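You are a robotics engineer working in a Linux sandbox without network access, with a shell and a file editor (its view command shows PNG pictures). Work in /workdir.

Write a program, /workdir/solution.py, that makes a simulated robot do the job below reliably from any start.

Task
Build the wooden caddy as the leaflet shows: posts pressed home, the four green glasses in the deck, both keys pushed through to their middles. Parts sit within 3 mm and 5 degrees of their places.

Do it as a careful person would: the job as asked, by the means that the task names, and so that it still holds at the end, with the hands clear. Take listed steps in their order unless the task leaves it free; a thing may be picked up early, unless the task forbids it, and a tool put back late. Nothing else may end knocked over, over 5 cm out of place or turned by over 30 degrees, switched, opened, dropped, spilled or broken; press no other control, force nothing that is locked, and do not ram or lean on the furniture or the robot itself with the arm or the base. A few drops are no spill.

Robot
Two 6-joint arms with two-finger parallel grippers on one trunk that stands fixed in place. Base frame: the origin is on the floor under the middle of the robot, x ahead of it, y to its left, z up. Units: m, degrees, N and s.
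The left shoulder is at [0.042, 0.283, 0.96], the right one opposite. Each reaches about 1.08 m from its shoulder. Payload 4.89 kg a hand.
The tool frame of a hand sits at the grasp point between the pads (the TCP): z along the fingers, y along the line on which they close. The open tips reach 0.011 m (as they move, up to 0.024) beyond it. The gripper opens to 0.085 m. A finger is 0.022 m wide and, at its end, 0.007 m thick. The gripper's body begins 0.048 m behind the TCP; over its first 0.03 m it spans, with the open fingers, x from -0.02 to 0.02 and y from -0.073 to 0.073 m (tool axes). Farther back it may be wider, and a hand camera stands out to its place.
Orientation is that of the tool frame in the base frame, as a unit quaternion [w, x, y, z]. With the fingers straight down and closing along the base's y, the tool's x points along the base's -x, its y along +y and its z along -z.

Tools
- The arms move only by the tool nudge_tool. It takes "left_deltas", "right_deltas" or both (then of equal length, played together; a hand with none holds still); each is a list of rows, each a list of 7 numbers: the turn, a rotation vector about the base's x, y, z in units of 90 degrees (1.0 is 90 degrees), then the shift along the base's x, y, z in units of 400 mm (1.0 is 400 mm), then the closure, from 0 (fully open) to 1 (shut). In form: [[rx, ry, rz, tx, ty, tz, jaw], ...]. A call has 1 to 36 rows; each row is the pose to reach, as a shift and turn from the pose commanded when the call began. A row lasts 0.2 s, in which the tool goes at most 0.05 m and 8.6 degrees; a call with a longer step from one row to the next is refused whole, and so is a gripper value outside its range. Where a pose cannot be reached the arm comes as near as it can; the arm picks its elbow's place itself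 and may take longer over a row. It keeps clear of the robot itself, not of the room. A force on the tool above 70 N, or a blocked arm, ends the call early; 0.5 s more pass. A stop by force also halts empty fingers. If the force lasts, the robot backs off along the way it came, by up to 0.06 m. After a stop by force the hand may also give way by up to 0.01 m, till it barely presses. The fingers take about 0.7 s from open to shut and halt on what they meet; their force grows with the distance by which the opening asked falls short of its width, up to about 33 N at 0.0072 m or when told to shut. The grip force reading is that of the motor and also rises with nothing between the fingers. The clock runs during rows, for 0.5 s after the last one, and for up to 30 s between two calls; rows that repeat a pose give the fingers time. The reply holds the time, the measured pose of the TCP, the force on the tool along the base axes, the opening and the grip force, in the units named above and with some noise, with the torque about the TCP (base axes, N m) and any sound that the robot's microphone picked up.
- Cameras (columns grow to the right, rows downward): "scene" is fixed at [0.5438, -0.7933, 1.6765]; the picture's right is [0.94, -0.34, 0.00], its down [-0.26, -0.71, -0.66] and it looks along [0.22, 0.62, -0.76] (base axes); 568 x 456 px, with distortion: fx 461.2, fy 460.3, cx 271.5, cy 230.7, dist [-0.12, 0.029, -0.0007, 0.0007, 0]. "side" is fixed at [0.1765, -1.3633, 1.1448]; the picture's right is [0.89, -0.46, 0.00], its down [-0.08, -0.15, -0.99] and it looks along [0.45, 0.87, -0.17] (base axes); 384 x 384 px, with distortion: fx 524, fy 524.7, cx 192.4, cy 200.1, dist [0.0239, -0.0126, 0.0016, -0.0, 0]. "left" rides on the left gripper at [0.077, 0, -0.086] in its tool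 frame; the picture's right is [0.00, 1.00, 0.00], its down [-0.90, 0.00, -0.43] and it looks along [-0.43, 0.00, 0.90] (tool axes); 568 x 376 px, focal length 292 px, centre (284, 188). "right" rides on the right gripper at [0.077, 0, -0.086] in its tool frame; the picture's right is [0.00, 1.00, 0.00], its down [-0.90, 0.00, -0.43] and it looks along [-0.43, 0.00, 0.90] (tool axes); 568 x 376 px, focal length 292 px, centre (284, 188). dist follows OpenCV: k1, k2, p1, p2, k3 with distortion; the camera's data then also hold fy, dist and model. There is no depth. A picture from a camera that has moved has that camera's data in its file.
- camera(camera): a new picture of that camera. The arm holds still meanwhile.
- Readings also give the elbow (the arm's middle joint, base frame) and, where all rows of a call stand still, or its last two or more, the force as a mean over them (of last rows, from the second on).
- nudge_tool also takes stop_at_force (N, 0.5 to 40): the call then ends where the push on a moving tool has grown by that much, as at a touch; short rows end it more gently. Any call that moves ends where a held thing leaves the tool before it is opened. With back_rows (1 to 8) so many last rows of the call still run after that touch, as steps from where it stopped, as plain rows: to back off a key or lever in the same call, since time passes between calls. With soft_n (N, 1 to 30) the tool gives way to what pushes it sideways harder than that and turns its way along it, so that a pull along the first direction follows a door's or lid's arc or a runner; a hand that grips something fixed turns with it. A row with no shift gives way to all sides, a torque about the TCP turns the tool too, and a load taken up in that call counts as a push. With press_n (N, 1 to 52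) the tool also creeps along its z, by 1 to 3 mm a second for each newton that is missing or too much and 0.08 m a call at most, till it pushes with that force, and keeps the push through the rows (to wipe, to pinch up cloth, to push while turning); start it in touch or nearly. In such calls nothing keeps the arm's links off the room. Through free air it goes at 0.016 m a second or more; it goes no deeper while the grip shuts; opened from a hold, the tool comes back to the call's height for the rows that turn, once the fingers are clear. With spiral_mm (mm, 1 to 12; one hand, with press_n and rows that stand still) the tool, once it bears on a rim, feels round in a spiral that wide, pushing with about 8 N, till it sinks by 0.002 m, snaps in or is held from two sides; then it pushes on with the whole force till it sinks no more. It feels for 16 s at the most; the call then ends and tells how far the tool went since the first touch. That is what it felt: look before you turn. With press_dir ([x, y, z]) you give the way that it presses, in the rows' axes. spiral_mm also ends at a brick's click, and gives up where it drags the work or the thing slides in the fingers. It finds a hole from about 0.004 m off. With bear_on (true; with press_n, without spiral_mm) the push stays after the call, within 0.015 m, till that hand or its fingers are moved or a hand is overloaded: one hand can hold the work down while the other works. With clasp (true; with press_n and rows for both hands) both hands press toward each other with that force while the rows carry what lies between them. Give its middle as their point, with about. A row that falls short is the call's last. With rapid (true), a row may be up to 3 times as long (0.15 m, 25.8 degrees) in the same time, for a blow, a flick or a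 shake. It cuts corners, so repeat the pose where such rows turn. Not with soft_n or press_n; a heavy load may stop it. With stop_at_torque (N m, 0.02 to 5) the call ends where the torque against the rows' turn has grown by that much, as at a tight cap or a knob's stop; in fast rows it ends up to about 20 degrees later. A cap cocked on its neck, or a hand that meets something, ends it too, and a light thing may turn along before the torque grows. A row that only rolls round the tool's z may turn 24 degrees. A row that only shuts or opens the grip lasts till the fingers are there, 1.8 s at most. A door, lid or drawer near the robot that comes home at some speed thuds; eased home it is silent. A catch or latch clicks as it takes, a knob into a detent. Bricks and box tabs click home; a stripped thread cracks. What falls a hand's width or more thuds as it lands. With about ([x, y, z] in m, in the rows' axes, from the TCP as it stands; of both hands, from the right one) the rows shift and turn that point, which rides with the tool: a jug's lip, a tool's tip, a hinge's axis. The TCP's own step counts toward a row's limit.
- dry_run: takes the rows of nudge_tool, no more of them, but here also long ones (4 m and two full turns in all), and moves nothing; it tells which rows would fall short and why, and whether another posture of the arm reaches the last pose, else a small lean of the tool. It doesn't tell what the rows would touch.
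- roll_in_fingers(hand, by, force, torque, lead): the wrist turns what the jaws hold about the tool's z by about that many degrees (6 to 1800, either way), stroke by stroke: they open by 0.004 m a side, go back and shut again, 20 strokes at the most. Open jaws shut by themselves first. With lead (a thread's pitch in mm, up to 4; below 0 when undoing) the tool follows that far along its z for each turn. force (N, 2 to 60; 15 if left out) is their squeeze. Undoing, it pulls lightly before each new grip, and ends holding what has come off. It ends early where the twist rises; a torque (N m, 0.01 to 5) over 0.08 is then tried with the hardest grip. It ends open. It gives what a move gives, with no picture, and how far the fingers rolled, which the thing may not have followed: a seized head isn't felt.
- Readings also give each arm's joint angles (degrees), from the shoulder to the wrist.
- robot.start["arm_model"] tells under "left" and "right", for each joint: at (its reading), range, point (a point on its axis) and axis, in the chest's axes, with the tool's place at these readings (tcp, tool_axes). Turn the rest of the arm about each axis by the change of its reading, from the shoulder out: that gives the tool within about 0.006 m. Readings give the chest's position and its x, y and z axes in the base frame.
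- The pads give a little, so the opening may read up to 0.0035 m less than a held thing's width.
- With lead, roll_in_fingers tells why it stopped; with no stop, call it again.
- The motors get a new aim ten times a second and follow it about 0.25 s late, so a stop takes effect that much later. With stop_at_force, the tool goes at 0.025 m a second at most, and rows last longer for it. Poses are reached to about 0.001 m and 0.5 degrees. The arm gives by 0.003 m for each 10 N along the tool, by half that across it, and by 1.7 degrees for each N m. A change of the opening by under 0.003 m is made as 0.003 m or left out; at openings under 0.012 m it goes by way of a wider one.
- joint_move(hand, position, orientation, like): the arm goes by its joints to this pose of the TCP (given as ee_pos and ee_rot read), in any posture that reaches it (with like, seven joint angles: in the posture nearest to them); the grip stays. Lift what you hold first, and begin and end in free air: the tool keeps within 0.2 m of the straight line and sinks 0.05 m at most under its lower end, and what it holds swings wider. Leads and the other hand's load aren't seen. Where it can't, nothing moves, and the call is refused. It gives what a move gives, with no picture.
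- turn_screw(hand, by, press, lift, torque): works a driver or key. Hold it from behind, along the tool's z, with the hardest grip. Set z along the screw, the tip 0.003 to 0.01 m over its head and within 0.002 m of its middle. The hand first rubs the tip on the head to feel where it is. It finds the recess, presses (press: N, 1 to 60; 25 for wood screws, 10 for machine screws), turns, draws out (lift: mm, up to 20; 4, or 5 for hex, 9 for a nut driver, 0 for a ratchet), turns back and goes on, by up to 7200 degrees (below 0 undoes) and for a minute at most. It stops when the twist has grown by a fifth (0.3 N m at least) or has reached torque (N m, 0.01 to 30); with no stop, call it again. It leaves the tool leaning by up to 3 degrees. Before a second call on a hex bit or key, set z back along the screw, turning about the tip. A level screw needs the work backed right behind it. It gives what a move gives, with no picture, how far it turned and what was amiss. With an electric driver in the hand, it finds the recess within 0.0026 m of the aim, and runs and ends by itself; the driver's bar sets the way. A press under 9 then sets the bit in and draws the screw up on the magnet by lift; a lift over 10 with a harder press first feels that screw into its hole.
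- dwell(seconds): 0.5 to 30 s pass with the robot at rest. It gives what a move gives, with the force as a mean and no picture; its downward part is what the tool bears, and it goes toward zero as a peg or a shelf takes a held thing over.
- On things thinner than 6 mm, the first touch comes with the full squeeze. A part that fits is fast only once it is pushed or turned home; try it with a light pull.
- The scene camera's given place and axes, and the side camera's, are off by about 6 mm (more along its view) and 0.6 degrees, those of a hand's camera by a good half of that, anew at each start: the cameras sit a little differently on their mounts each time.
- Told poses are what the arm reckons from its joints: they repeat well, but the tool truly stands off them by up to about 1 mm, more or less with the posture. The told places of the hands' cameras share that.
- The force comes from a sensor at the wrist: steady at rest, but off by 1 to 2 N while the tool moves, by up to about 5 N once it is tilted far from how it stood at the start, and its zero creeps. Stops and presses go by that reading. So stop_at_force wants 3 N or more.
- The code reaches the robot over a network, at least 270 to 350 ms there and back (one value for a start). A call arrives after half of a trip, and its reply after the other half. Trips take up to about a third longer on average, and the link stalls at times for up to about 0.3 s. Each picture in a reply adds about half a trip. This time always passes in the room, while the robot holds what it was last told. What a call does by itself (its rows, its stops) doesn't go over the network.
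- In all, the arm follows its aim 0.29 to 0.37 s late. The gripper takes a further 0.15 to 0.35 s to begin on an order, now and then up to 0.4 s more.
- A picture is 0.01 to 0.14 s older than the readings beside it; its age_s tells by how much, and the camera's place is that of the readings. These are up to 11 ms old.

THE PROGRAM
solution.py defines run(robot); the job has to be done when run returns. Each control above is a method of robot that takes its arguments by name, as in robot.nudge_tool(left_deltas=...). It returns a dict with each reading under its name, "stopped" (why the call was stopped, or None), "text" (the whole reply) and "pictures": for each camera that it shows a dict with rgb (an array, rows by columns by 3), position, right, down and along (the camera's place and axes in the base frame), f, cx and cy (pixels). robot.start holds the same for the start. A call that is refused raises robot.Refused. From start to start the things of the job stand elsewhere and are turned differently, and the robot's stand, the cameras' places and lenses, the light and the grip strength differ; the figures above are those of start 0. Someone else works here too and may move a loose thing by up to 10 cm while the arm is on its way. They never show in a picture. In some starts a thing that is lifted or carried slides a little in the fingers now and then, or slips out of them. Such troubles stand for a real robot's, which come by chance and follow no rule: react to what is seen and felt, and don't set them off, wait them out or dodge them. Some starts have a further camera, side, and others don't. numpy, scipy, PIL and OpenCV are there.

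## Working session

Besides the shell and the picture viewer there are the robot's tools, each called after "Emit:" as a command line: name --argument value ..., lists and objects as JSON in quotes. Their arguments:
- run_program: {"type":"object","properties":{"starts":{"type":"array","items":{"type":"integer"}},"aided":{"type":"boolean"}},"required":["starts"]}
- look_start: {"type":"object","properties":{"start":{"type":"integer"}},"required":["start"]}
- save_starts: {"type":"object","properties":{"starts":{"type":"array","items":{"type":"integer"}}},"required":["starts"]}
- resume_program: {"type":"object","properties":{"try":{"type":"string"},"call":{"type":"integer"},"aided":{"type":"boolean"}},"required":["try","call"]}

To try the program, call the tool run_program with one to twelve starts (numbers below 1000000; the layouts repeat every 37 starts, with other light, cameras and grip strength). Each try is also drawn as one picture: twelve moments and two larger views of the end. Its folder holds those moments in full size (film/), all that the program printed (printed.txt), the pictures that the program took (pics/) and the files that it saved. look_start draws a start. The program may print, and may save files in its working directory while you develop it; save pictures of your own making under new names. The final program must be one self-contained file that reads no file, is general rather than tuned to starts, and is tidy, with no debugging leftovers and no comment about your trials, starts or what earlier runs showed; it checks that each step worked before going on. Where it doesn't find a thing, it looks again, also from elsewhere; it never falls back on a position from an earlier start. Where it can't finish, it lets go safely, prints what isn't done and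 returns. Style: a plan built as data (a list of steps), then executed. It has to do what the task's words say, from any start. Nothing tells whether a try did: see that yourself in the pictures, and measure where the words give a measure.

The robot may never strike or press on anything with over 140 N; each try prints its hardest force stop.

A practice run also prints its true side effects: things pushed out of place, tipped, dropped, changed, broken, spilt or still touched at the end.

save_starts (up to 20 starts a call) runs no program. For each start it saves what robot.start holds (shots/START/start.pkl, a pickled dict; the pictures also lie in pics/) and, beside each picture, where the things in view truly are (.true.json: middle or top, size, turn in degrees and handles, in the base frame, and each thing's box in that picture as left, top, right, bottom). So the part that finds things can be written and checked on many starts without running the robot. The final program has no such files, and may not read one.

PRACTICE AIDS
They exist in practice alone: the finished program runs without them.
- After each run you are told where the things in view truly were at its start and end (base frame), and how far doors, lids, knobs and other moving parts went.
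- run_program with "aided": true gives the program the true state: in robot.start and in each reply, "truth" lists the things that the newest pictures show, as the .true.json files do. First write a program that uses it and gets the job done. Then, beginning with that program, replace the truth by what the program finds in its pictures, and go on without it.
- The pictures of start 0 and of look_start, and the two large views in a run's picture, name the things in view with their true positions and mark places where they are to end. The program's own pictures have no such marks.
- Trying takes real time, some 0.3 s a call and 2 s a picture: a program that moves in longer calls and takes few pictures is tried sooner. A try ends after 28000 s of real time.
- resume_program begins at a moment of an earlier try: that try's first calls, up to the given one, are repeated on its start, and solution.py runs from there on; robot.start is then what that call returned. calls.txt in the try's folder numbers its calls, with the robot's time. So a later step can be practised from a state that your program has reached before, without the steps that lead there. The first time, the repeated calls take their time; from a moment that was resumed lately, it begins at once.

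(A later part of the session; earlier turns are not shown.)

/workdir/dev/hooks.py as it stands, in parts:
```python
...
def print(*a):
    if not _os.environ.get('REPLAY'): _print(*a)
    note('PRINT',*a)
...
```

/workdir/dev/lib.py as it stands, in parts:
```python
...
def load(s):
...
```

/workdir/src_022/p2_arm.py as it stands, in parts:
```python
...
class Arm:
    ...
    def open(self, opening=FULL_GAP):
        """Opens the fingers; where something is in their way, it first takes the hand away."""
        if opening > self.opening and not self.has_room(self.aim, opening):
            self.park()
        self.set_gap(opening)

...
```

Emit:
run_program --starts '[230,237,244,247,253,256]'

```text
start 230: the program ran to its end; ended at 1155 s after 394 calls; force stops 0; side effects: none; picture: runs/023_start230/film.png
truly, at the start (base frame, m): pale key middle [0.79, 0.315, 0.784], turned -90.0 degrees; pale key middle [0.79, 0.255, 0.784], turned -90.0 degrees; caddy deck middle [0.635, 0.03, 0.783], turned -90.0 degrees; caddy handle middle [0.555, 0.03, 0.785], turned -90.0 degrees; green shot glass middle [0.626, -0.348, 0.781], turned -175.0 degrees; green shot glass middle [0.735, -0.204, 0.801], turned -141.0 degrees; green shot glass middle [0.677, -0.357, 0.781], turned 4.0 degrees; green shot glass middle [0.784, -0.29, 0.801], turned 72.0 degrees; caddy post middle [0.618, 0.325, 0.778], turned -2.0 degrees; caddy post middle [0.618, 0.247, 0.778], turned -2.0 degrees; kitchen scale tare button middle [0.794, 0.445, 0.779], slid to -0.0 (shut 0.0, open 0.002); table carton top flap middle [0.905, 0.21, 0.828], turned to -0.0 degrees (shut 0.0, open 100.0); table carton front wall middle [0.879, 0.21, 0.795], turned to -0.0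 degrees (shut 0.0, open 90.0); kitchen scale middle [0.88, 0.5, 0.769], turned -90.0 degrees; table carton slotted tuck middle [0.932, 0.21, 0.818], turned to 0.0 degrees (shut 0.0, open 80.0); shot glass middle [0.96, 0.287, 0.794], turned -90.0 degrees
truly, at the end (base frame, m): pale key middle [0.749, -0.106, 0.928], turned -91.0 degrees; pale key middle [0.749, 0.166, 0.928], turned -90.0 degrees; caddy deck middle [0.75, 0.029, 0.819], turned -90.0 degrees; caddy handle middle [0.749, 0.029, 0.917], turned -90.0 degrees; green shot glass middle [0.751, 0.001, 0.821], turned 179.0 degrees; green shot glass middle [0.75, 0.117, 0.821], turned -111.0 degrees; green shot glass middle [0.751, -0.057, 0.821], turned 75.0 degrees; green shot glass middle [0.751, 0.06, 0.821], turned 103.0 degrees; caddy post middle [0.75, -0.106, 0.862], turned -90.0 degrees; caddy post middle [0.75, 0.166, 0.862], turned -90.0 degrees
truly, parts that move: kitchen scale tare button slides from 0 (shut) to 2 (open) mm: -0 at the start, -0 to -0 on the way, -0 at the end; table carton top flap turns from 0 (shut) to 100 (open) degrees: -0 at the start, -0 to -0 on the way, -0 at the end; table carton front wall turns from 0 (shut) to 90 (open) degrees: -0 at the start, -0 to -0 on the way, -0 at the end; table carton slotted tuck turns from 0 (shut) to 80 (open) degrees: 0 at the start, 0 to 0 on the way, 0 at the end
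The caddy is built.

start 237: the program ran to its end; ended at 1254 s after 437 calls; force stops 0; side effects: none; picture: runs/023_start237/film.png
truly, at the start (base frame, m): pale key middle [0.74, 0.365, 0.784], turned -90.0 degrees; pale key middle [0.74, 0.305, 0.784], turned -90.0 degrees; caddy deck middle [0.585, 0.08, 0.783], turned -90.0 degrees; caddy handle middle [0.505, 0.08, 0.785], turned -90.0 degrees; green shot glass middle [0.506, -0.138, 0.801], turned 136.0 degrees; green shot glass middle [0.712, -0.179, 0.801], turned -93.0 degrees; green shot glass middle [0.581, -0.295, 0.781], turned 31.0 degrees; green shot glass middle [0.792, -0.3, 0.781], turned 26.0 degrees; caddy post middle [0.568, 0.375, 0.778], turned -3.0 degrees; caddy post middle [0.568, 0.297, 0.778], turned -3.0 degrees; kitchen scale tare button middle [0.744, 0.495, 0.779], slid to -0.0 (shut 0.0, open 0.002); long grey work board middle [0.63, 0.08, 0.769], turned -90.0 degrees; caddy base middle [0.7, 0.08, 0.779], turned -90.0 degrees; table carton top flap middle [0.855, 0.26, 0.828], turned to -0.0 degrees (shut 0.0, open 100.0); kitchen scale middle [0.83, 0.55, 0.769], turned -90.0 degrees; table carton front wall middle [0.829, 0.26, 0.795], turned to -0.0 degrees (shut 0.0, open 90.0)
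truly, at the end (base frame, m): pale key middle [0.7, -0.056, 0.928], turned -91.0 degrees; pale key middle [0.701, 0.216, 0.928], turned -90.0 degrees; caddy deck middle [0.7, 0.08, 0.819], turned -90.0 degrees; caddy handle middle [0.7, 0.08, 0.917], turned -90.0 degrees; green shot glass middle [0.7, 0.109, 0.821], turned 151.0 degrees; green shot glass middle [0.701, 0.167, 0.821], turned -62.0 degrees; green shot glass middle [0.7, 0.05, 0.821], turned -136.0 degrees; green shot glass middle [0.7, -0.005, 0.821], turned -159.0 degrees; caddy post middle [0.7, -0.056, 0.862], turned -90.0 degrees; caddy post middle [0.7, 0.216, 0.862], turned 90.0 degrees
truly, parts that move: kitchen scale tare button slides from 0 (shut) to 2 (open) mm: -0 at the start, -0 to -0 on the way, -0 at the end; table carton top flap turns from 0 (shut) to 100 (open) degrees: -0 at the start, -0 to -0 on the way, -0 at the end; table carton front wall turns from 0 (shut) to 90 (open) degrees: -0 at the start, -0 to -0 on the way, -0 at the end; table carton slotted tuck turns from 0 (shut) to 80 (open) degrees: 0 at the start, 0 to 0 on the way, 0 at the end
The caddy is built.

start 244: the program ran to its end; ended at 1059 s after 383 calls; force stops 0; side effects: none; picture: runs/023_start244/film.png
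truly, at the start (base frame, m): pale key middle [0.84, 0.265, 0.784], turned -90.0 degrees; pale key middle [0.84, 0.205, 0.784], turned -90.0 degrees; caddy deck middle [0.685, -0.02, 0.783], turned -90.0 degrees; caddy handle middle [0.605, -0.02, 0.785], turned -90.0 degrees; green shot glass middle [0.564, -0.309, 0.801], turned -14.0 degrees; green shot glass middle [0.743, -0.238, 0.801], turned -88.0 degrees; green shot glass middle [0.8, -0.413, 0.781], turned 173.0 degrees; green shot glass middle [0.739, -0.414, 0.781], turned 8.0 degrees; caddy post middle [0.668, 0.275, 0.778], turned -2.0 degrees; caddy post middle [0.668, 0.197, 0.778], turned -2.0 degrees; caddy leaflet middle [1.02, -0.4, 0.893], turned -90.0 degrees
truly, at the end (base frame, m): pale key middle [0.803, 0.117, 0.928], turned -91.0 degrees; pale key middle [0.801, -0.155, 0.928], turned -93.0 degrees; caddy deck middle [0.801, -0.019, 0.819], turned -90.0 degrees; caddy handle middle [0.801, -0.019, 0.917], turned -90.0 degrees; green shot glass middle [0.802, 0.01, 0.821], turned 16.0 degrees; green shot glass middle [0.8, 0.068, 0.821], turned -59.0 degrees; green shot glass middle [0.799, -0.047, 0.821], turned 158.0 degrees; green shot glass middle [0.801, -0.105, 0.821], turned -14.0 degrees; caddy post middle [0.8, -0.155, 0.862], turned -90.0 degrees; caddy post middle [0.801, 0.117, 0.862], turned -90.0 degrees; fragile label middle [0.407, 0.797, 0.815], turned 0.0 degrees
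truly, parts that move: kitchen scale tare button slides from 0 (shut) to 2 (open) mm: -0 at the start, -0 to -0 on the way, -0 at the end; table carton front wall turns from 0 (shut) to 90 (open) degrees: -0 at the start, -0 to -0 on the way, -0 at the end; table carton top flap turns from 0 (shut) to 100 (open) degrees: -0 at the start, -0 to -0 on the way, -0 at the end; table carton slotted tuck turns from 0 (shut) to 80 (open) degrees: 0 at the start, 0 to 0 on the way, 0 at the end
The caddy is built.

start 247: the program ran to its end; ended at 1198 s after 410 calls; force stops 0; side effects: none; picture: runs/023_start247/film.png
truly, at the start (base frame, m): pale key middle [0.79, 0.365, 0.784], turned -90.0 degrees; pale key middle [0.79, 0.305, 0.784], turned -90.0 degrees; caddy deck middle [0.635, 0.08, 0.783], turned -90.0 degrees; caddy handle middle [0.555, 0.08, 0.785], turned -90.0 degrees; green shot glass middle [0.616, -0.17, 0.801], turned 18.0 degrees; green shot glass middle [0.789, -0.169, 0.801], turned 84.0 degrees; green shot glass middle [0.755, -0.307, 0.781], turned -1.0 degrees; green shot glass middle [0.698, -0.313, 0.781], turned 7.0 degrees; caddy post middle [0.618, 0.375, 0.778], turned -3.0 degrees; caddy post middle [0.618, 0.297, 0.778], turned -3.0 degrees; long grey work board middle [0.68, 0.08, 0.769], turned -90.0 degrees; kitchen scale tare button middle [0.794, 0.495, 0.779], slid to -0.0 (shut 0.0, open 0.002); caddy base middle [0.75, 0.08, 0.779], turned -90.0 degrees; table carton front wall middle [0.879, 0.26, 0.795], turned to -0.0 degrees (shut 0.0, open 90.0)
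truly, at the end (base frame, m): pale key middle [0.75, -0.056, 0.928], turned -90.0 degrees; pale key middle [0.75, 0.216, 0.928], turned -90.0 degrees; caddy deck middle [0.75, 0.08, 0.819], turned -90.0 degrees; caddy handle middle [0.75, 0.08, 0.917], turned -90.0 degrees; green shot glass middle [0.751, 0.166, 0.821], turned 50.0 degrees; green shot glass middle [0.749, 0.11, 0.821], turned 113.0 degrees; green shot glass middle [0.75, -0.005, 0.821], turned 16.0 degrees; green shot glass middle [0.749, 0.051, 0.821], turned 89.0 degrees; caddy post middle [0.75, 0.216, 0.862], turned 89.0 degrees; caddy post middle [0.75, -0.056, 0.862], turned -90.0 degrees
truly, parts that move: kitchen scale tare button slides from 0 (shut) to 2 (open) mm: -0 at the start, -0 to -0 on the way, -0 at the end; table carton front wall turns from 0 (shut) to 90 (open) degrees: -0 at the start, -0 to -0 on the way, -0 at the end; table carton top flap turns from 0 (shut) to 100 (open) degrees: -0 at the start, -0 to -0 on the way, -0 at the end; table carton slotted tuck turns from 0 (shut) to 80 (open) degrees: 0 at the start, 0 to 0 on the way, 0 at the end
stand the right post in the base: the post slipped out of the fingers
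stand the right post in the base: the post slipped out of the fingers
The caddy is built.

start 253: the program ran to its end; ended at 1092 s after 396 calls; force stops 0; side effects: none; picture: runs/023_start253/film.png
truly, at the start (base frame, m): pale key middle [0.84, 0.315, 0.784], turned -90.0 degrees; pale key middle [0.84, 0.255, 0.784], turned -90.0 degrees; caddy deck middle [0.685, 0.03, 0.783], turned -90.0 degrees; caddy handle middle [0.605, 0.03, 0.785], turned -90.0 degrees; green shot glass middle [0.701, -0.183, 0.801], turned -143.0 degrees; green shot glass middle [0.903, -0.352, 0.781], turned 48.0 degrees; green shot glass middle [0.778, -0.201, 0.801], turned -76.0 degrees; green shot glass middle [0.874, -0.217, 0.801], turned 93.0 degrees; caddy post middle [0.668, 0.325, 0.778], turned 0.0 degrees; caddy post middle [0.668, 0.247, 0.778], turned 0.0 degrees; kitchen scale tare button middle [0.844, 0.445, 0.779], slid to -0.0 (shut 0.0, open 0.002); long grey work board middle [0.73, 0.03, 0.769], turned -90.0 degrees; caddy base middle [0.8, 0.03, 0.779], turned -90.0 degrees
truly, at the end (base frame, m): pale key middle [0.801, -0.106, 0.928], turned -90.0 degrees; pale key middle [0.8, 0.166, 0.928], turned -91.0 degrees; caddy deck middle [0.8, 0.03, 0.819], turned -90.0 degrees; caddy handle middle [0.801, 0.03, 0.917], turned -90.0 degrees; green shot glass middle [0.8, 0.117, 0.821], turned -114.0 degrees; green shot glass middle [0.801, -0.056, 0.821], turned -82.0 degrees; green shot glass middle [0.801, 0.059, 0.821], turned -61.0 degrees; green shot glass middle [0.8, 0.001, 0.821], turned 108.0 degrees; caddy post middle [0.801, -0.106, 0.862], turned -90.0 degrees; caddy post middle [0.8, 0.166, 0.862], turned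 -90.0 degrees
truly, parts that move: kitchen scale tare button slides from 0 (shut) to 2 (open) mm: -0 at the start, -0 to -0 on the way, -0 at the end; table carton front wall turns from 0 (shut) to 90 (open) degrees: -0 at the start, -0 to -0 on the way, -0 at the end; table carton top flap turns from 0 (shut) to 100 (open) degrees: -0 at the start, -0 to -0 on the way, -0 at the end; table carton slotted tuck turns from 0 (shut) to 80 (open) degrees: 0 at the start, 0 to 0 on the way, 0 at the end
The caddy is built.

start 256: the program ran to its end; ended at 1069 s after 394 calls; force stops 0; side effects: none; picture: runs/023_start256/film.png
truly, at the start (base frame, m): pale key middle [0.79, 0.265, 0.784], turned -90.0 degrees; pale key middle [0.79, 0.205, 0.784], turned -90.0 degrees; caddy deck middle [0.635, -0.02, 0.783], turned -90.0 degrees; caddy handle middle [0.555, -0.02, 0.785], turned -90.0 degrees; green shot glass middle [0.659, -0.257, 0.801], turned 178.0 degrees; green shot glass middle [0.677, -0.42, 0.781], turned -163.0 degrees; green shot glass middle [0.832, -0.401, 0.781], turned 124.0 degrees; green shot glass middle [0.756, -0.247, 0.801], turned -49.0 degrees; caddy post middle [0.618, 0.275, 0.778], turned -4.0 degrees; caddy post middle [0.618, 0.197, 0.778], turned -4.0 degrees; kitchen scale tare button middle [0.794, 0.395, 0.779], slid to -0.0 (shut 0.0, open 0.002); table carton top flap middle [0.905, 0.16, 0.828], turned to -0.0 degrees (shut 0.0, open 100.0); table carton front wall middle [0.879, 0.16, 0.795], turned to -0.0 degrees (shut 0.0, open 90.0); kitchen scale middle [0.88, 0.45, 0.769], turned -90.0 degrees; table carton slotted tuck middle [0.932, 0.16, 0.818], turned to 0.0 degrees (shut 0.0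, open 80.0); shot glass middle [0.96, 0.237, 0.794], turned -90.0 degrees
truly, at the end (base frame, m): pale key middle [0.751, 0.117, 0.928], turned -90.0 degrees; pale key middle [0.751, -0.156, 0.928], turned -92.0 degrees; caddy deck middle [0.75, -0.019, 0.819], turned -90.0 degrees; caddy handle middle [0.751, -0.02, 0.917], turned -90.0 degrees; green shot glass middle [0.75, 0.067, 0.821], turned -152.0 degrees; green shot glass middle [0.749, -0.048, 0.821], turned -74.0 degrees; green shot glass middle [0.75, -0.105, 0.821], turned 108.0 degrees; green shot glass middle [0.75, 0.01, 0.821], turned -20.0 degrees; caddy post middle [0.75, -0.156, 0.862], turned -90.0 degrees; caddy post middle [0.75, 0.116, 0.862], turned -90.0 degrees
truly, parts that move: kitchen scale tare button slides from 0 (shut) to 2 (open) mm: -0 at the start, -0 to -0 on the way, -0 at the end; table carton top flap turns from 0 (shut) to 100 (open) degrees: -0 at the start, -0 to -0 on the way, -0 at the end; table carton front wall turns from 0 (shut) to 90 (open) degrees: -0 at the start, -0 to -0 on the way, -0 at the end; table carton slotted tuck turns from 0 (shut) to 80 (open) degrees: 0 at the start, 0 to 0 on the way, 0 at the end
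The caddy is built.
```

View /workdir/runs/023_start247/film.png

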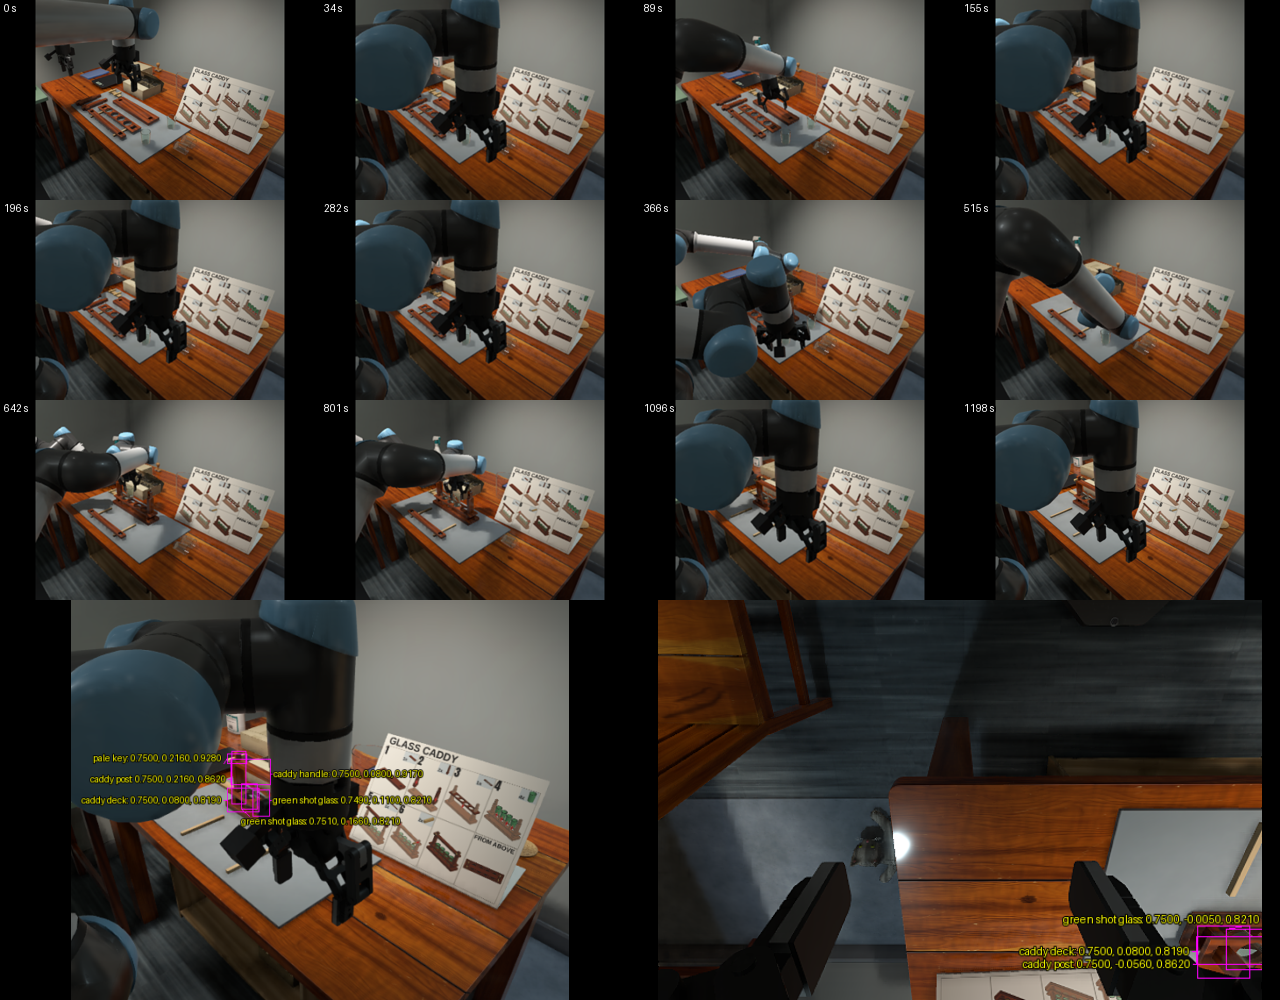

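```bash
cd /workdir; ls runs/023_start247; sed -n '36,75p' runs/023_start247/calls.txt | cut -c1-200; grep -c -i "thud" runs/023_start*/calls.txt
```

```text
calls.txt
film
film.png
pics
printed.txt
solution.py
36 145.1 s nudge_tool
37 146.5 s nudge_tool
38 150.1 s nudge_tool
39 152.6 s nudge_tool
40 154.9 s nudge_tool
41 157.5 s nudge_tool
42 159.6 s nudge_tool
43 162.7 s nudge_tool
44 163.1 s camera
45 167.1 s nudge_tool
46 167.4 s camera
47 173.0 s nudge_tool
48 173.3 s camera
49 175.4 s nudge_tool
50 176.8 s nudge_tool
51 180.5 s nudge_tool
52 183.0 s nudge_tool
53 185.2 s nudge_tool
54 190.1 s nudge_tool
55 192.3 s nudge_tool
56 196.4 s nudge_tool
57 196.7 s camera
58 200.7 s nudge_tool
59 201.1 s camera
60 206.9 s nudge_tool
61 207.2 s camera
62 209.1 s nudge_tool
63 210.6 s nudge_tool
64 214.2 s nudge_tool
65 216.4 s nudge_tool
66 218.7 s nudge_tool
67 227.2 s nudge_tool
68 228.6 s nudge_tool
69 234.7 s nudge_tool
70 235.0 s camera
71 235.6 s camera
72 238.1 s nudge_tool
73 239.7 s nudge_tool
74 240.1 s camera
75 240.6 s camera
runs/023_start230/calls.txt:0
runs/023_start237/calls.txt:0
runs/023_start244/calls.txt:0
runs/023_start247/calls.txt:0
runs/023_start253/calls.txt:0
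runs/023_start256/calls.txt:0
```

```bash
cd /workdir && cp solution.py final_023.py && python3 - <<'EOF'
import glob,cv2,numpy as np
rows=[]
for r in sorted(glob.glob('runs/023_start*')):
    fs=sorted(glob.glob(r+'/pics/*.png'))
    im=cv2.imread(fs[-2]);rows.append(np.clip(im*(100/im.mean()),0,255).astype(np.uint8))
cv2.imwrite('v/m.png',np.vstack([np.hstack(rows[:3]),np.hstack(rows[3:])]))
EOF
```

```text
(no output)
```

View /workdir/v/m.png

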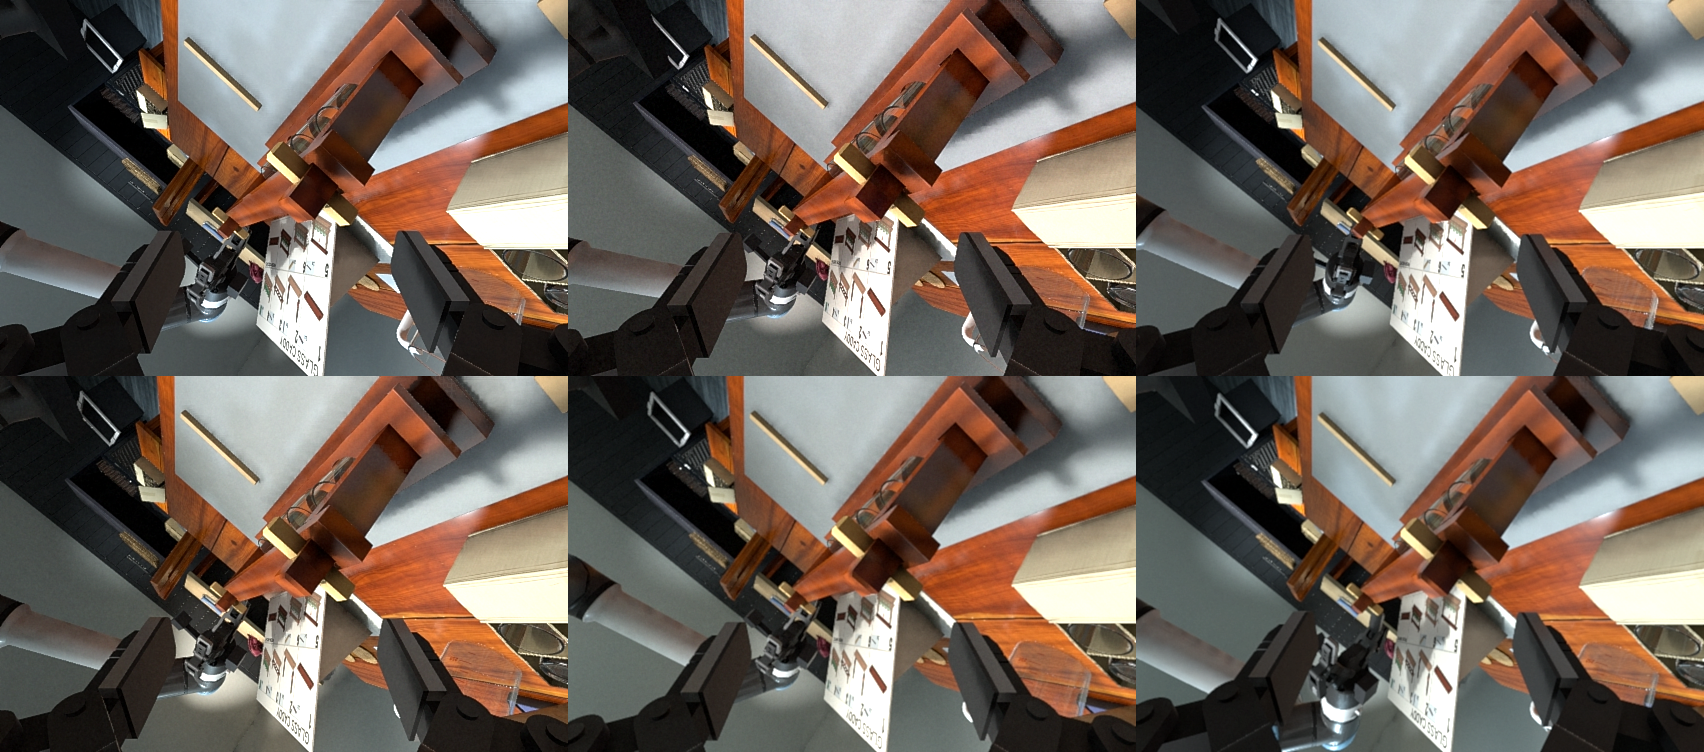

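Emit:
run_program --starts '[1002,2030,3113,4571,5808,6420]'

```text
start 1002: the program ran to its end; ended at 1082 s after 381 calls; force stops 0; side effects: none; picture: runs/024_start1002/film.png
truly, at the start (base frame, m): pale key middle [0.89, 0.265, 0.784], turned -90.0 degrees; pale key middle [0.89, 0.205, 0.784], turned -90.0 degrees; caddy deck middle [0.735, -0.02, 0.783], turned -90.0 degrees; caddy handle middle [0.655, -0.02, 0.785], turned -90.0 degrees; green shot glass middle [0.696, -0.29, 0.801], turned 178.0 degrees; green shot glass middle [0.807, -0.283, 0.801], turned -101.0 degrees; green shot glass middle [0.741, -0.418, 0.781], turned 174.0 degrees; green shot glass middle [0.892, -0.413, 0.781], turned 19.0 degrees; caddy post middle [0.718, 0.275, 0.778], turned -2.0 degrees; caddy post middle [0.718, 0.197, 0.778], turned -2.0 degrees; long grey work board middle [0.78, -0.02, 0.769], turned -90.0 degrees
truly, at the end (base frame, m): pale key middle [0.85, 0.116, 0.928], turned -91.0 degrees; pale key middle [0.849, -0.156, 0.928], turned -90.0 degrees; caddy deck middle [0.85, -0.019, 0.819], turned -90.0 degrees; caddy handle middle [0.85, -0.02, 0.917], turned -90.0 degrees; green shot glass middle [0.848, 0.067, 0.821], turned -152.0 degrees; green shot glass middle [0.849, 0.009, 0.821], turned -72.0 degrees; green shot glass middle [0.85, -0.049, 0.821], turned -29.0 degrees; green shot glass middle [0.849, -0.105, 0.821], turned 110.0 degrees; caddy post middle [0.85, -0.156, 0.862], turned -90.0 degrees; caddy post middle [0.85, 0.116, 0.862], turned -90.0 degrees; fragile label middle [0.457, 0.797, 0.815], turned 0.0 degrees
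truly, parts that move: kitchen scale tare button slides from 0 (shut) to 2 (open) mm: -0 at the start, -0 to -0 on the way, -0 at the end; table carton front wall turns from 0 (shut) to 90 (open) degrees: -0 at the start, -0 to -0 on the way, -0 at the end; table carton top flap turns from 0 (shut) to 100 (open) degrees: -0 at the start, -0 to -0 on the way, -0 at the end; table carton slotted tuck turns from 0 (shut) to 80 (open) degrees: 0 at the start, 0 to 0 on the way, 0 at the end
The caddy is built.

start 2030: the program ran to its end; ended at 1090 s after 400 calls; force stops 0; side effects: none; picture: runs/024_start2030/film.png
truly, at the start (base frame, m): pale key middle [0.89, 0.265, 0.784], turned -90.0 degrees; pale key middle [0.89, 0.205, 0.784], turned -90.0 degrees; caddy deck middle [0.735, -0.02, 0.783], turned -90.0 degrees; caddy handle middle [0.655, -0.02, 0.785], turned -90.0 degrees; green shot glass middle [0.874, -0.341, 0.801], turned 93.0 degrees; green shot glass middle [0.749, -0.299, 0.801], turned -54.0 degrees; green shot glass middle [0.66, -0.232, 0.801], turned -161.0 degrees; green shot glass middle [0.835, -0.228, 0.801], turned 42.0 degrees; caddy post middle [0.718, 0.275, 0.778], turned 6.0 degrees; caddy post middle [0.718, 0.197, 0.778], turned 6.0 degrees
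truly, at the end (base frame, m): pale key middle [0.852, 0.115, 0.928], turned -90.0 degrees; pale key middle [0.85, -0.156, 0.928], turned -91.0 degrees; caddy deck middle [0.851, -0.02, 0.819], turned -90.0 degrees; caddy handle middle [0.852, -0.02, 0.917], turned -90.0 degrees; green shot glass middle [0.85, -0.107, 0.821], turned 106.0 degrees; green shot glass middle [0.852, 0.009, 0.821], turned -53.0 degrees; green shot glass middle [0.851, 0.067, 0.821], turned -121.0 degrees; green shot glass middle [0.85, -0.05, 0.821], turned 58.0 degrees; caddy post middle [0.85, 0.116, 0.862], turned -90.0 degrees; caddy post middle [0.852, -0.156, 0.862], turned -90.0 degrees; fragile label middle [0.457, 0.797, 0.815], turned 0.0 degrees
truly, parts that move: kitchen scale tare button slides from 0 (shut) to 2 (open) mm: -0 at the start, -0 to -0 on the way, -0 at the end; table carton front wall turns from 0 (shut) to 90 (open) degrees: -0 at the start, -0 to -0 on the way, -0 at the end; table carton top flap turns from 0 (shut) to 100 (open) degrees: -0 at the start, -0 to -0 on the way, -0 at the end; table carton slotted tuck turns from 0 (shut) to 80 (open) degrees: 0 at the start, 0 to 0 on the way, 0 at the end
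stand the right post in the base: the post slipped out of the fingers
put glass 2 in the deck: the glass is not where it was
The caddy is built.

start 3113: the program ran to its end; ended at 1063 s after 383 calls; force stops 0; side effects: none; picture: runs/024_start3113/film.png
truly, at the start (base frame, m): pale key middle [0.79, 0.265, 0.784], turned -90.0 degrees; pale key middle [0.79, 0.205, 0.784], turned -90.0 degrees; caddy deck middle [0.635, -0.02, 0.783], turned -90.0 degrees; caddy handle middle [0.555, -0.02, 0.785], turned -90.0 degrees; green shot glass middle [0.518, -0.345, 0.801], turned -180.0 degrees; green shot glass middle [0.583, -0.261, 0.801], turned 77.0 degrees; green shot glass middle [0.728, -0.231, 0.801], turned 110.0 degrees; green shot glass middle [0.636, -0.418, 0.781], turned -146.0 degrees; caddy post middle [0.618, 0.275, 0.778], turned 1.0 degrees; caddy post middle [0.618, 0.197, 0.778], turned 1.0 degrees; kitchen scale tare button middle [0.794, 0.395, 0.779], slid to -0.0 (shut 0.0, open 0.002); long grey work board middle [0.68, -0.02, 0.769], turned -90.0 degrees; table carton front wall middle [0.879, 0.16, 0.795], turned to -0.0 degrees (shut 0.0, open 90.0); table carton top flap middle [0.905, 0.16, 0.828], turned to -0.0 degrees (shut 0.0, open 100.0); caddy base middle [0.75, -0.02, 0.779], turned -90.0 degrees
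truly, at the end (base frame, m): pale key middle [0.75, 0.116, 0.928], turned -90.0 degrees; pale key middle [0.75, -0.156, 0.928], turned -91.0 degrees; caddy deck middle [0.751, -0.02, 0.819], turned -90.0 degrees; caddy handle middle [0.751, -0.019, 0.917], turned -90.0 degrees; green shot glass middle [0.751, 0.008, 0.821], turned -150.0 degrees; green shot glass middle [0.75, 0.066, 0.821], turned 106.0 degrees; green shot glass middle [0.75, -0.049, 0.821], turned 123.0 degrees; green shot glass middle [0.751, -0.107, 0.821], turned -70.0 degrees; caddy post middle [0.75, -0.156, 0.862], turned -90.0 degrees; caddy post middle [0.75, 0.116, 0.862], turned -90.0 degrees; fragile label middle [0.357, 0.797, 0.815], turned 0.0 degrees
truly, parts that move: kitchen scale tare button slides from 0 (shut) to 2 (open) mm: -0 at the start, -0 to -0 on the way, -0 at the end; table carton front wall turns from 0 (shut) to 90 (open) degrees: -0 at the start, -0 to -0 on the way, -0 at the end; table carton top flap turns from 0 (shut) to 100 (open) degrees: -0 at the start, -0 to -0 on the way, -0 at the end; table carton slotted tuck turns from 0 (shut) to 80 (open) degrees: 0 at the start, 0 to 0 on the way, 0 at the end
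The caddy is built.

start 4571: the program ran to its end; ended at 1082 s after 386 calls; force stops 0; side effects: none; picture: runs/024_start4571/film.png
truly, at the start (base frame, m): pale key middle [0.74, 0.315, 0.784], turned -90.0 degrees; pale key middle [0.74, 0.255, 0.784], turned -90.0 degrees; caddy deck middle [0.585, 0.03, 0.783], turned -90.0 degrees; caddy handle middle [0.505, 0.03, 0.785], turned -90.0 degrees; green shot glass middle [0.485, -0.216, 0.801], turned -90.0 degrees; green shot glass middle [0.567, -0.36, 0.781], turned 9.0 degrees; green shot glass middle [0.741, -0.299, 0.801], turned -18.0 degrees; green shot glass middle [0.602, -0.207, 0.801], turned 78.0 degrees; caddy post middle [0.568, 0.325, 0.778], turned 2.0 degrees; caddy post middle [0.568, 0.247, 0.778], turned 2.0 degrees; kitchen scale tare button middle [0.744, 0.445, 0.779], slid to -0.0 (shut 0.0, open 0.002); table carton top flap middle [0.855, 0.21, 0.828], turned to -0.0 degrees (shut 0.0, open 100.0); table carton front wall middle [0.829, 0.21, 0.795], turned to -0.0 degrees (shut 0.0, open 90.0); table carton slotted tuck middle [0.882, 0.21, 0.818], turned to 0.0 degrees (shut 0.0, open 80.0); kitchen scale middle [0.83, 0.5, 0.769], turned -90.0 degrees; shot glass middle [0.91, 0.287, 0.794], turned -90.0 degrees
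truly, at the end (base frame, m): pale key middle [0.701, -0.106, 0.928], turned -90.0 degrees; pale key middle [0.7, 0.166, 0.928], turned -90.0 degrees; caddy deck middle [0.701, 0.03, 0.819], turned -90.0 degrees; caddy handle middle [0.701, 0.03, 0.917], turned -90.0 degrees; green shot glass middle [0.701, 0.059, 0.821], turned -75.0 degrees; green shot glass middle [0.702, -0.056, 0.821], turned 68.0 degrees; green shot glass middle [0.7, 0.001, 0.821], turned 12.0 degrees; green shot glass middle [0.701, 0.116, 0.821], turned 109.0 degrees; caddy post middle [0.701, -0.106, 0.862], turned -90.0 degrees; caddy post middle [0.7, 0.166, 0.862], turned 90.0 degrees
truly, parts that move: kitchen scale tare button slides from 0 (shut) to 2 (open) mm: -0 at the start, -0 to -0 on the way, -0 at the end; table carton top flap turns from 0 (shut) to 100 (open) degrees: -0 at the start, -0 to -0 on the way, -0 at the end; table carton front wall turns from 0 (shut) to 90 (open) degrees: -0 at the start, -0 to -0 on the way, -0 at the end; table carton slotted tuck turns from 0 (shut) to 80 (open) degrees: 0 at the start, 0 to 0 on the way, 0 at the end
The caddy is built.

start 5808: the program ran to its end; ended at 1089 s after 393 calls; force stops 0; side effects: none; picture: runs/024_start5808/film.png
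truly, at the start (base frame, m): pale key middle [0.74, 0.315, 0.784], turned -90.0 degrees; pale key middle [0.74, 0.255, 0.784], turned -90.0 degrees; caddy deck middle [0.585, 0.03, 0.783], turned -90.0 degrees; caddy handle middle [0.505, 0.03, 0.785], turned -90.0 degrees; green shot glass middle [0.511, -0.185, 0.801], turned -135.0 degrees; green shot glass middle [0.718, -0.293, 0.801], turned -114.0 degrees; green shot glass middle [0.522, -0.266, 0.801], turned 25.0 degrees; green shot glass middle [0.75, -0.22, 0.801], turned -90.0 degrees; caddy post middle [0.568, 0.325, 0.778], turned 6.0 degrees; caddy post middle [0.568, 0.247, 0.778], turned 6.0 degrees; long grey work board middle [0.63, 0.03, 0.769], turned -90.0 degrees; table carton top flap middle [0.855, 0.21, 0.828], turned to -0.0 degrees (shut 0.0, open 100.0); caddy base middle [0.7, 0.03, 0.779], turned -90.0 degrees; table carton front wall middle [0.829, 0.21, 0.795], turned to -0.0 degrees (shut 0.0, open 90.0); kitchen scale tare button middle [0.744, 0.445, 0.779], slid to -0.0 (shut 0.0, open 0.002); table carton slotted tuck middle [0.882, 0.21, 0.818], turned to 0.0 degrees (shut 0.0, open 80.0)
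truly, at the end (base frame, m): pale key middle [0.699, -0.106, 0.928], turned -90.0 degrees; pale key middle [0.7, 0.166, 0.928], turned -90.0 degrees; caddy deck middle [0.699, 0.03, 0.819], turned -90.0 degrees; caddy handle middle [0.699, 0.03, 0.917], turned -90.0 degrees; green shot glass middle [0.698, 0.001, 0.821], turned -120.0 degrees; green shot glass middle [0.698, 0.117, 0.821], turned -90.0 degrees; green shot glass middle [0.699, 0.059, 0.821], turned 54.0 degrees; green shot glass middle [0.7, -0.056, 0.821], turned -75.0 degrees; caddy post middle [0.7, -0.106, 0.862], turned -90.0 degrees; caddy post middle [0.699, 0.166, 0.862], turned 90.0 degrees
truly, parts that move: table carton top flap turns from 0 (shut) to 100 (open) degrees: -0 at the start, -0 to -0 on the way, -0 at the end; table carton front wall turns from 0 (shut) to 90 (open) degrees: -0 at the start, -0 to -0 on the way, -0 at the end; kitchen scale tare button slides from 0 (shut) to 2 (open) mm: -0 at the start, -0 to -0 on the way, -0 at the end; table carton slotted tuck turns from 0 (shut) to 80 (open) degrees: 0 at the start, 0 to 0 on the way, 0 at the end
The caddy is built.

start 6420: the program ran to its end; ended at 1066 s after 387 calls; force stops 0; side effects: none; picture: runs/024_start6420/film.png
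truly, at the start (base frame, m): pale key middle [0.74, 0.315, 0.784], turned -90.0 degrees; pale key middle [0.74, 0.255, 0.784], turned -90.0 degrees; caddy deck middle [0.585, 0.03, 0.783], turned -90.0 degrees; caddy handle middle [0.505, 0.03, 0.785], turned -90.0 degrees; green shot glass middle [0.63, -0.195, 0.801], turned -157.0 degrees; green shot glass middle [0.47, -0.292, 0.801], turned -151.0 degrees; green shot glass middle [0.737, -0.359, 0.781], turned -164.0 degrees; green shot glass middle [0.552, -0.297, 0.801], turned -29.0 degrees; caddy post middle [0.568, 0.325, 0.778], turned 3.0 degrees; caddy post middle [0.568, 0.247, 0.778], turned 3.0 degrees; caddy leaflet middle [0.919, -0.355, 0.893], turned -91.0 degrees; caddy base middle [0.7, 0.03, 0.779], turned -90.0 degrees; long grey work board middle [0.63, 0.03, 0.769], turned -90.0 degrees; kitchen scale tare button middle [0.744, 0.445, 0.779], slid to -0.0 (shut 0.0, open 0.002)
truly, at the end (base frame, m): pale key middle [0.701, -0.107, 0.928], turned -90.0 degrees; pale key middle [0.699, 0.166, 0.928], turned -90.0 degrees; caddy deck middle [0.701, 0.03, 0.819], turned -90.0 degrees; caddy handle middle [0.7, 0.03, 0.917], turned -90.0 degrees; green shot glass middle [0.701, 0.117, 0.821], turned -126.0 degrees; green shot glass middle [0.7, 0.0, 0.821], turned -121.0 degrees; green shot glass middle [0.701, -0.055, 0.821], turned -74.0 degrees; green shot glass middle [0.701, 0.059, 0.821], turned 0.0 degrees; caddy post middle [0.7, 0.166, 0.862], turned 90.0 degrees; caddy post middle [0.7, -0.106, 0.862], turned -90.0 degrees
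truly, parts that move: kitchen scale tare button slides from 0 (shut) to 2 (open) mm: -0 at the start, -0 to -0 on the way, -0 at the end; table carton top flap turns from 0 (shut) to 100 (open) degrees: -0 at the start, -0 to -0 on the way, -0 at the end; table carton front wall turns from 0 (shut) to 90 (open) degrees: -0 at the start, -0 to -0 on the way, -0 at the end; table carton slotted tuck turns from 0 (shut) to 80 (open) degrees: 0 at the start, 0 to 0 on the way, 0 at the end
stand the left post in the base: the post slipped out of the fingers
The caddy is built.
```

```bash
cd /workdir && cmp solution.py runs/024_start2030/solution.py && cmp solution.py runs/023_start230/solution.py && echo same; grep -n -i -E "\bopen\(['\"f]|pickle|truth|debug|TODO|trial|earlier run|import os|note\(" solution.py; grep -n "print(" solution.py; ls runs/024_start2030/pics | grep png | tr '\n' ' ' | cut -c1-1500
```

```text
same
1417:        todo = choices < 0
1418:        if todo.any():
1419:            way_in = tools[todo, None] @ shift(np.outer([0, -0.012, -0.03, -0.06], Z))
1421:                              arm.clearance(tools[todo], part.shape.width + min(wider, 0), [part], 0.01))
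1422:            choices[todo] = np.where(free > min(spare, 1.2 * MM), index, -1)
1586:        arm.open(FULL_GAP if arm.has_room(part.pose @ grasp @ APPROACH, FULL_GAP) else gap)
1782:                print(f"{slip} at its place")
1833:                print(f"{step.name}: {trouble}")
1877:            print("Not done:", "; ".join(left.name for left in PLAN[index:]))
1879:    print("The caddy is built.")
000_left.png 000_right.png 000_scene.png 000_side.png 002_left.png 004_right.png 008_left.png 011_left.png 013_left.png 016_left.png 020_left.png 023_left.png 027_right.png 030_right.png 032_right.png 035_right.png 039_right.png 042_right.png 045_right.png 047_right.png 050_right.png 054_left.png 065_left.png 067_left.png 070_left.png 081_right.png 082_left.png 086_left.png 087_right.png 099_left.png 100_right.png 111_left.png 123_right.png 124_left.png 128_left.png 129_right.png 140_left.png 141_right.png 152_right.png 162_left.png 163_right.png 166_right.png 167_left.png 204_left.png 205_right.png 209_right.png 218_left.png 219_right.png 222_right.png 223_left.png 238_left.png 239_right.png 242_right.png 245_right.png 247_right.png 249_right.png 258_left.png 259_right.png 262_right.png 263_left.png 278_left.png 279_right.png 282_right.png 291_left.png 292_right.png 295_right.png 296_left.png 311_left.png 312_right.png 315_right.png 326_left.png 327_right.png 330_right.png 331_left.png 346_left.png 347_right.png 351_right.png 360_left.png 361_right.png 364_right.png 365_left.png 380_left.png 381_right.png 384_left.png 393_right.png 394_left.png 397_left.png 398_right.png 401_left.png 402_right.png 404_left.png 405_right.png 410_left.png 411_right.png 414_left.png 423_right.png 424_left.png 427_left.png 428_right.png 431_left.png 432_right.png 434_left.png 435_right.png 441_left.png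 442_right.png 444_left.png 446_right.png 
```

```bash
cd /workdir && python3 - <<'EOF'
import cv2,numpy as np
R=[]
for n in '027_right 209_right 242_right 245_right 247_right 249_right'.split():
    im=cv2.imread(f'runs/024_start2030/pics/{n}.png');im=np.clip(im*(100/im.mean()),0,255).astype(np.uint8)
    cv2.putText(im,n,(5,20),0,.6,(0,255,255),2);R.append(im)
cv2.imwrite('v/m.png',np.vstack([np.hstack(R[:3]),np.hstack(R[3:])]))
EOF
for n in 242 249; do python3 -c "
import json;j=json.load(open('runs/024_start2030/pics/${n}_right.json'));print({k:j[k] for k in j if k in('position','along')} or list(j))"; done
```

```text
{'position': [0.6485, -0.3261, 0.9608], 'along': [0.5617, 0.1466, -0.8143]}
{'position': [0.6173, -0.2685, 0.959], 'along': [0.5064, 0.2991, -0.8087]}
```

View /workdir/v/m.png

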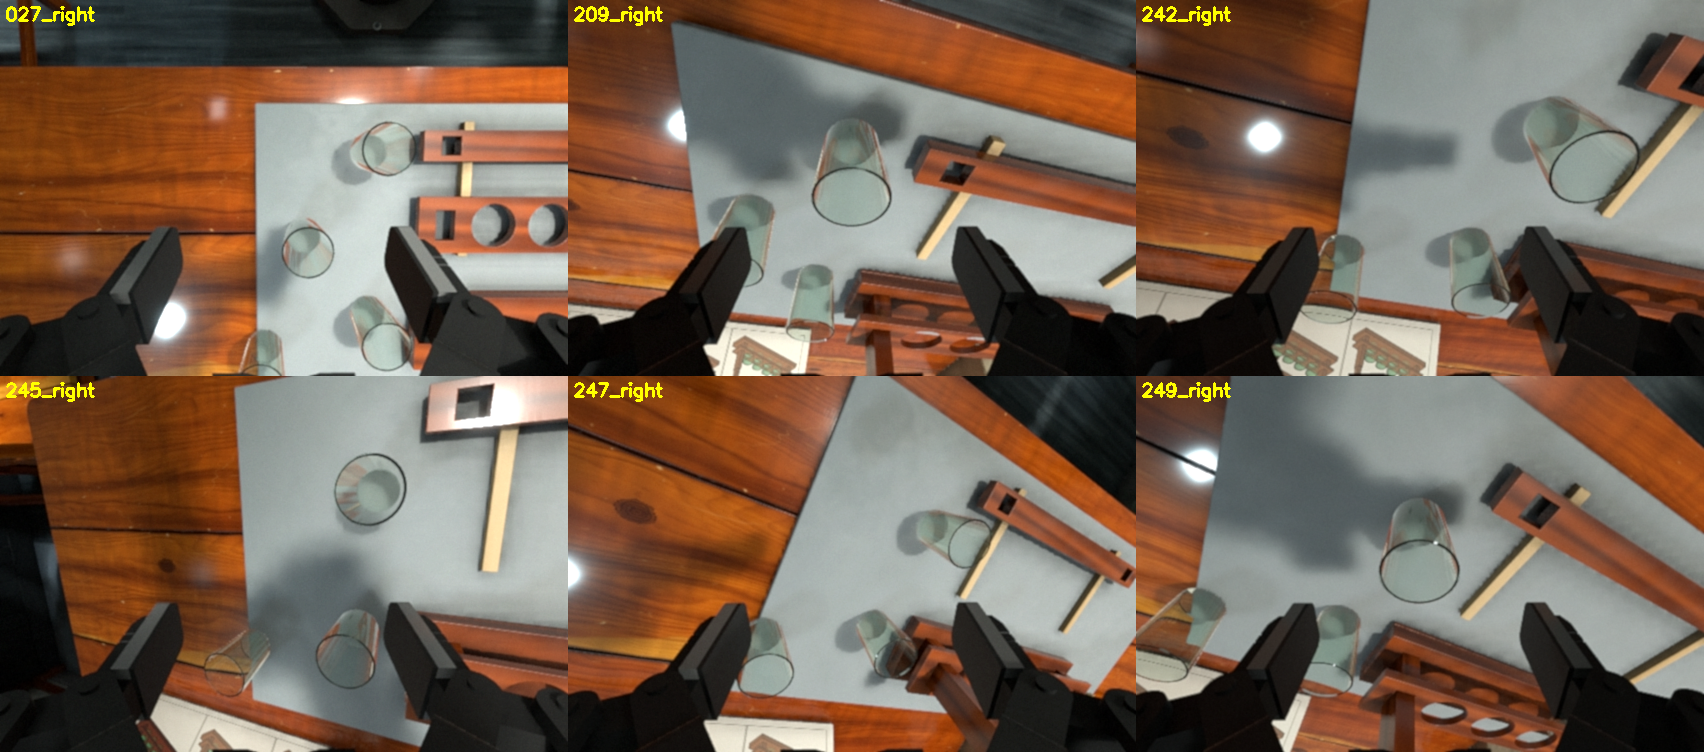

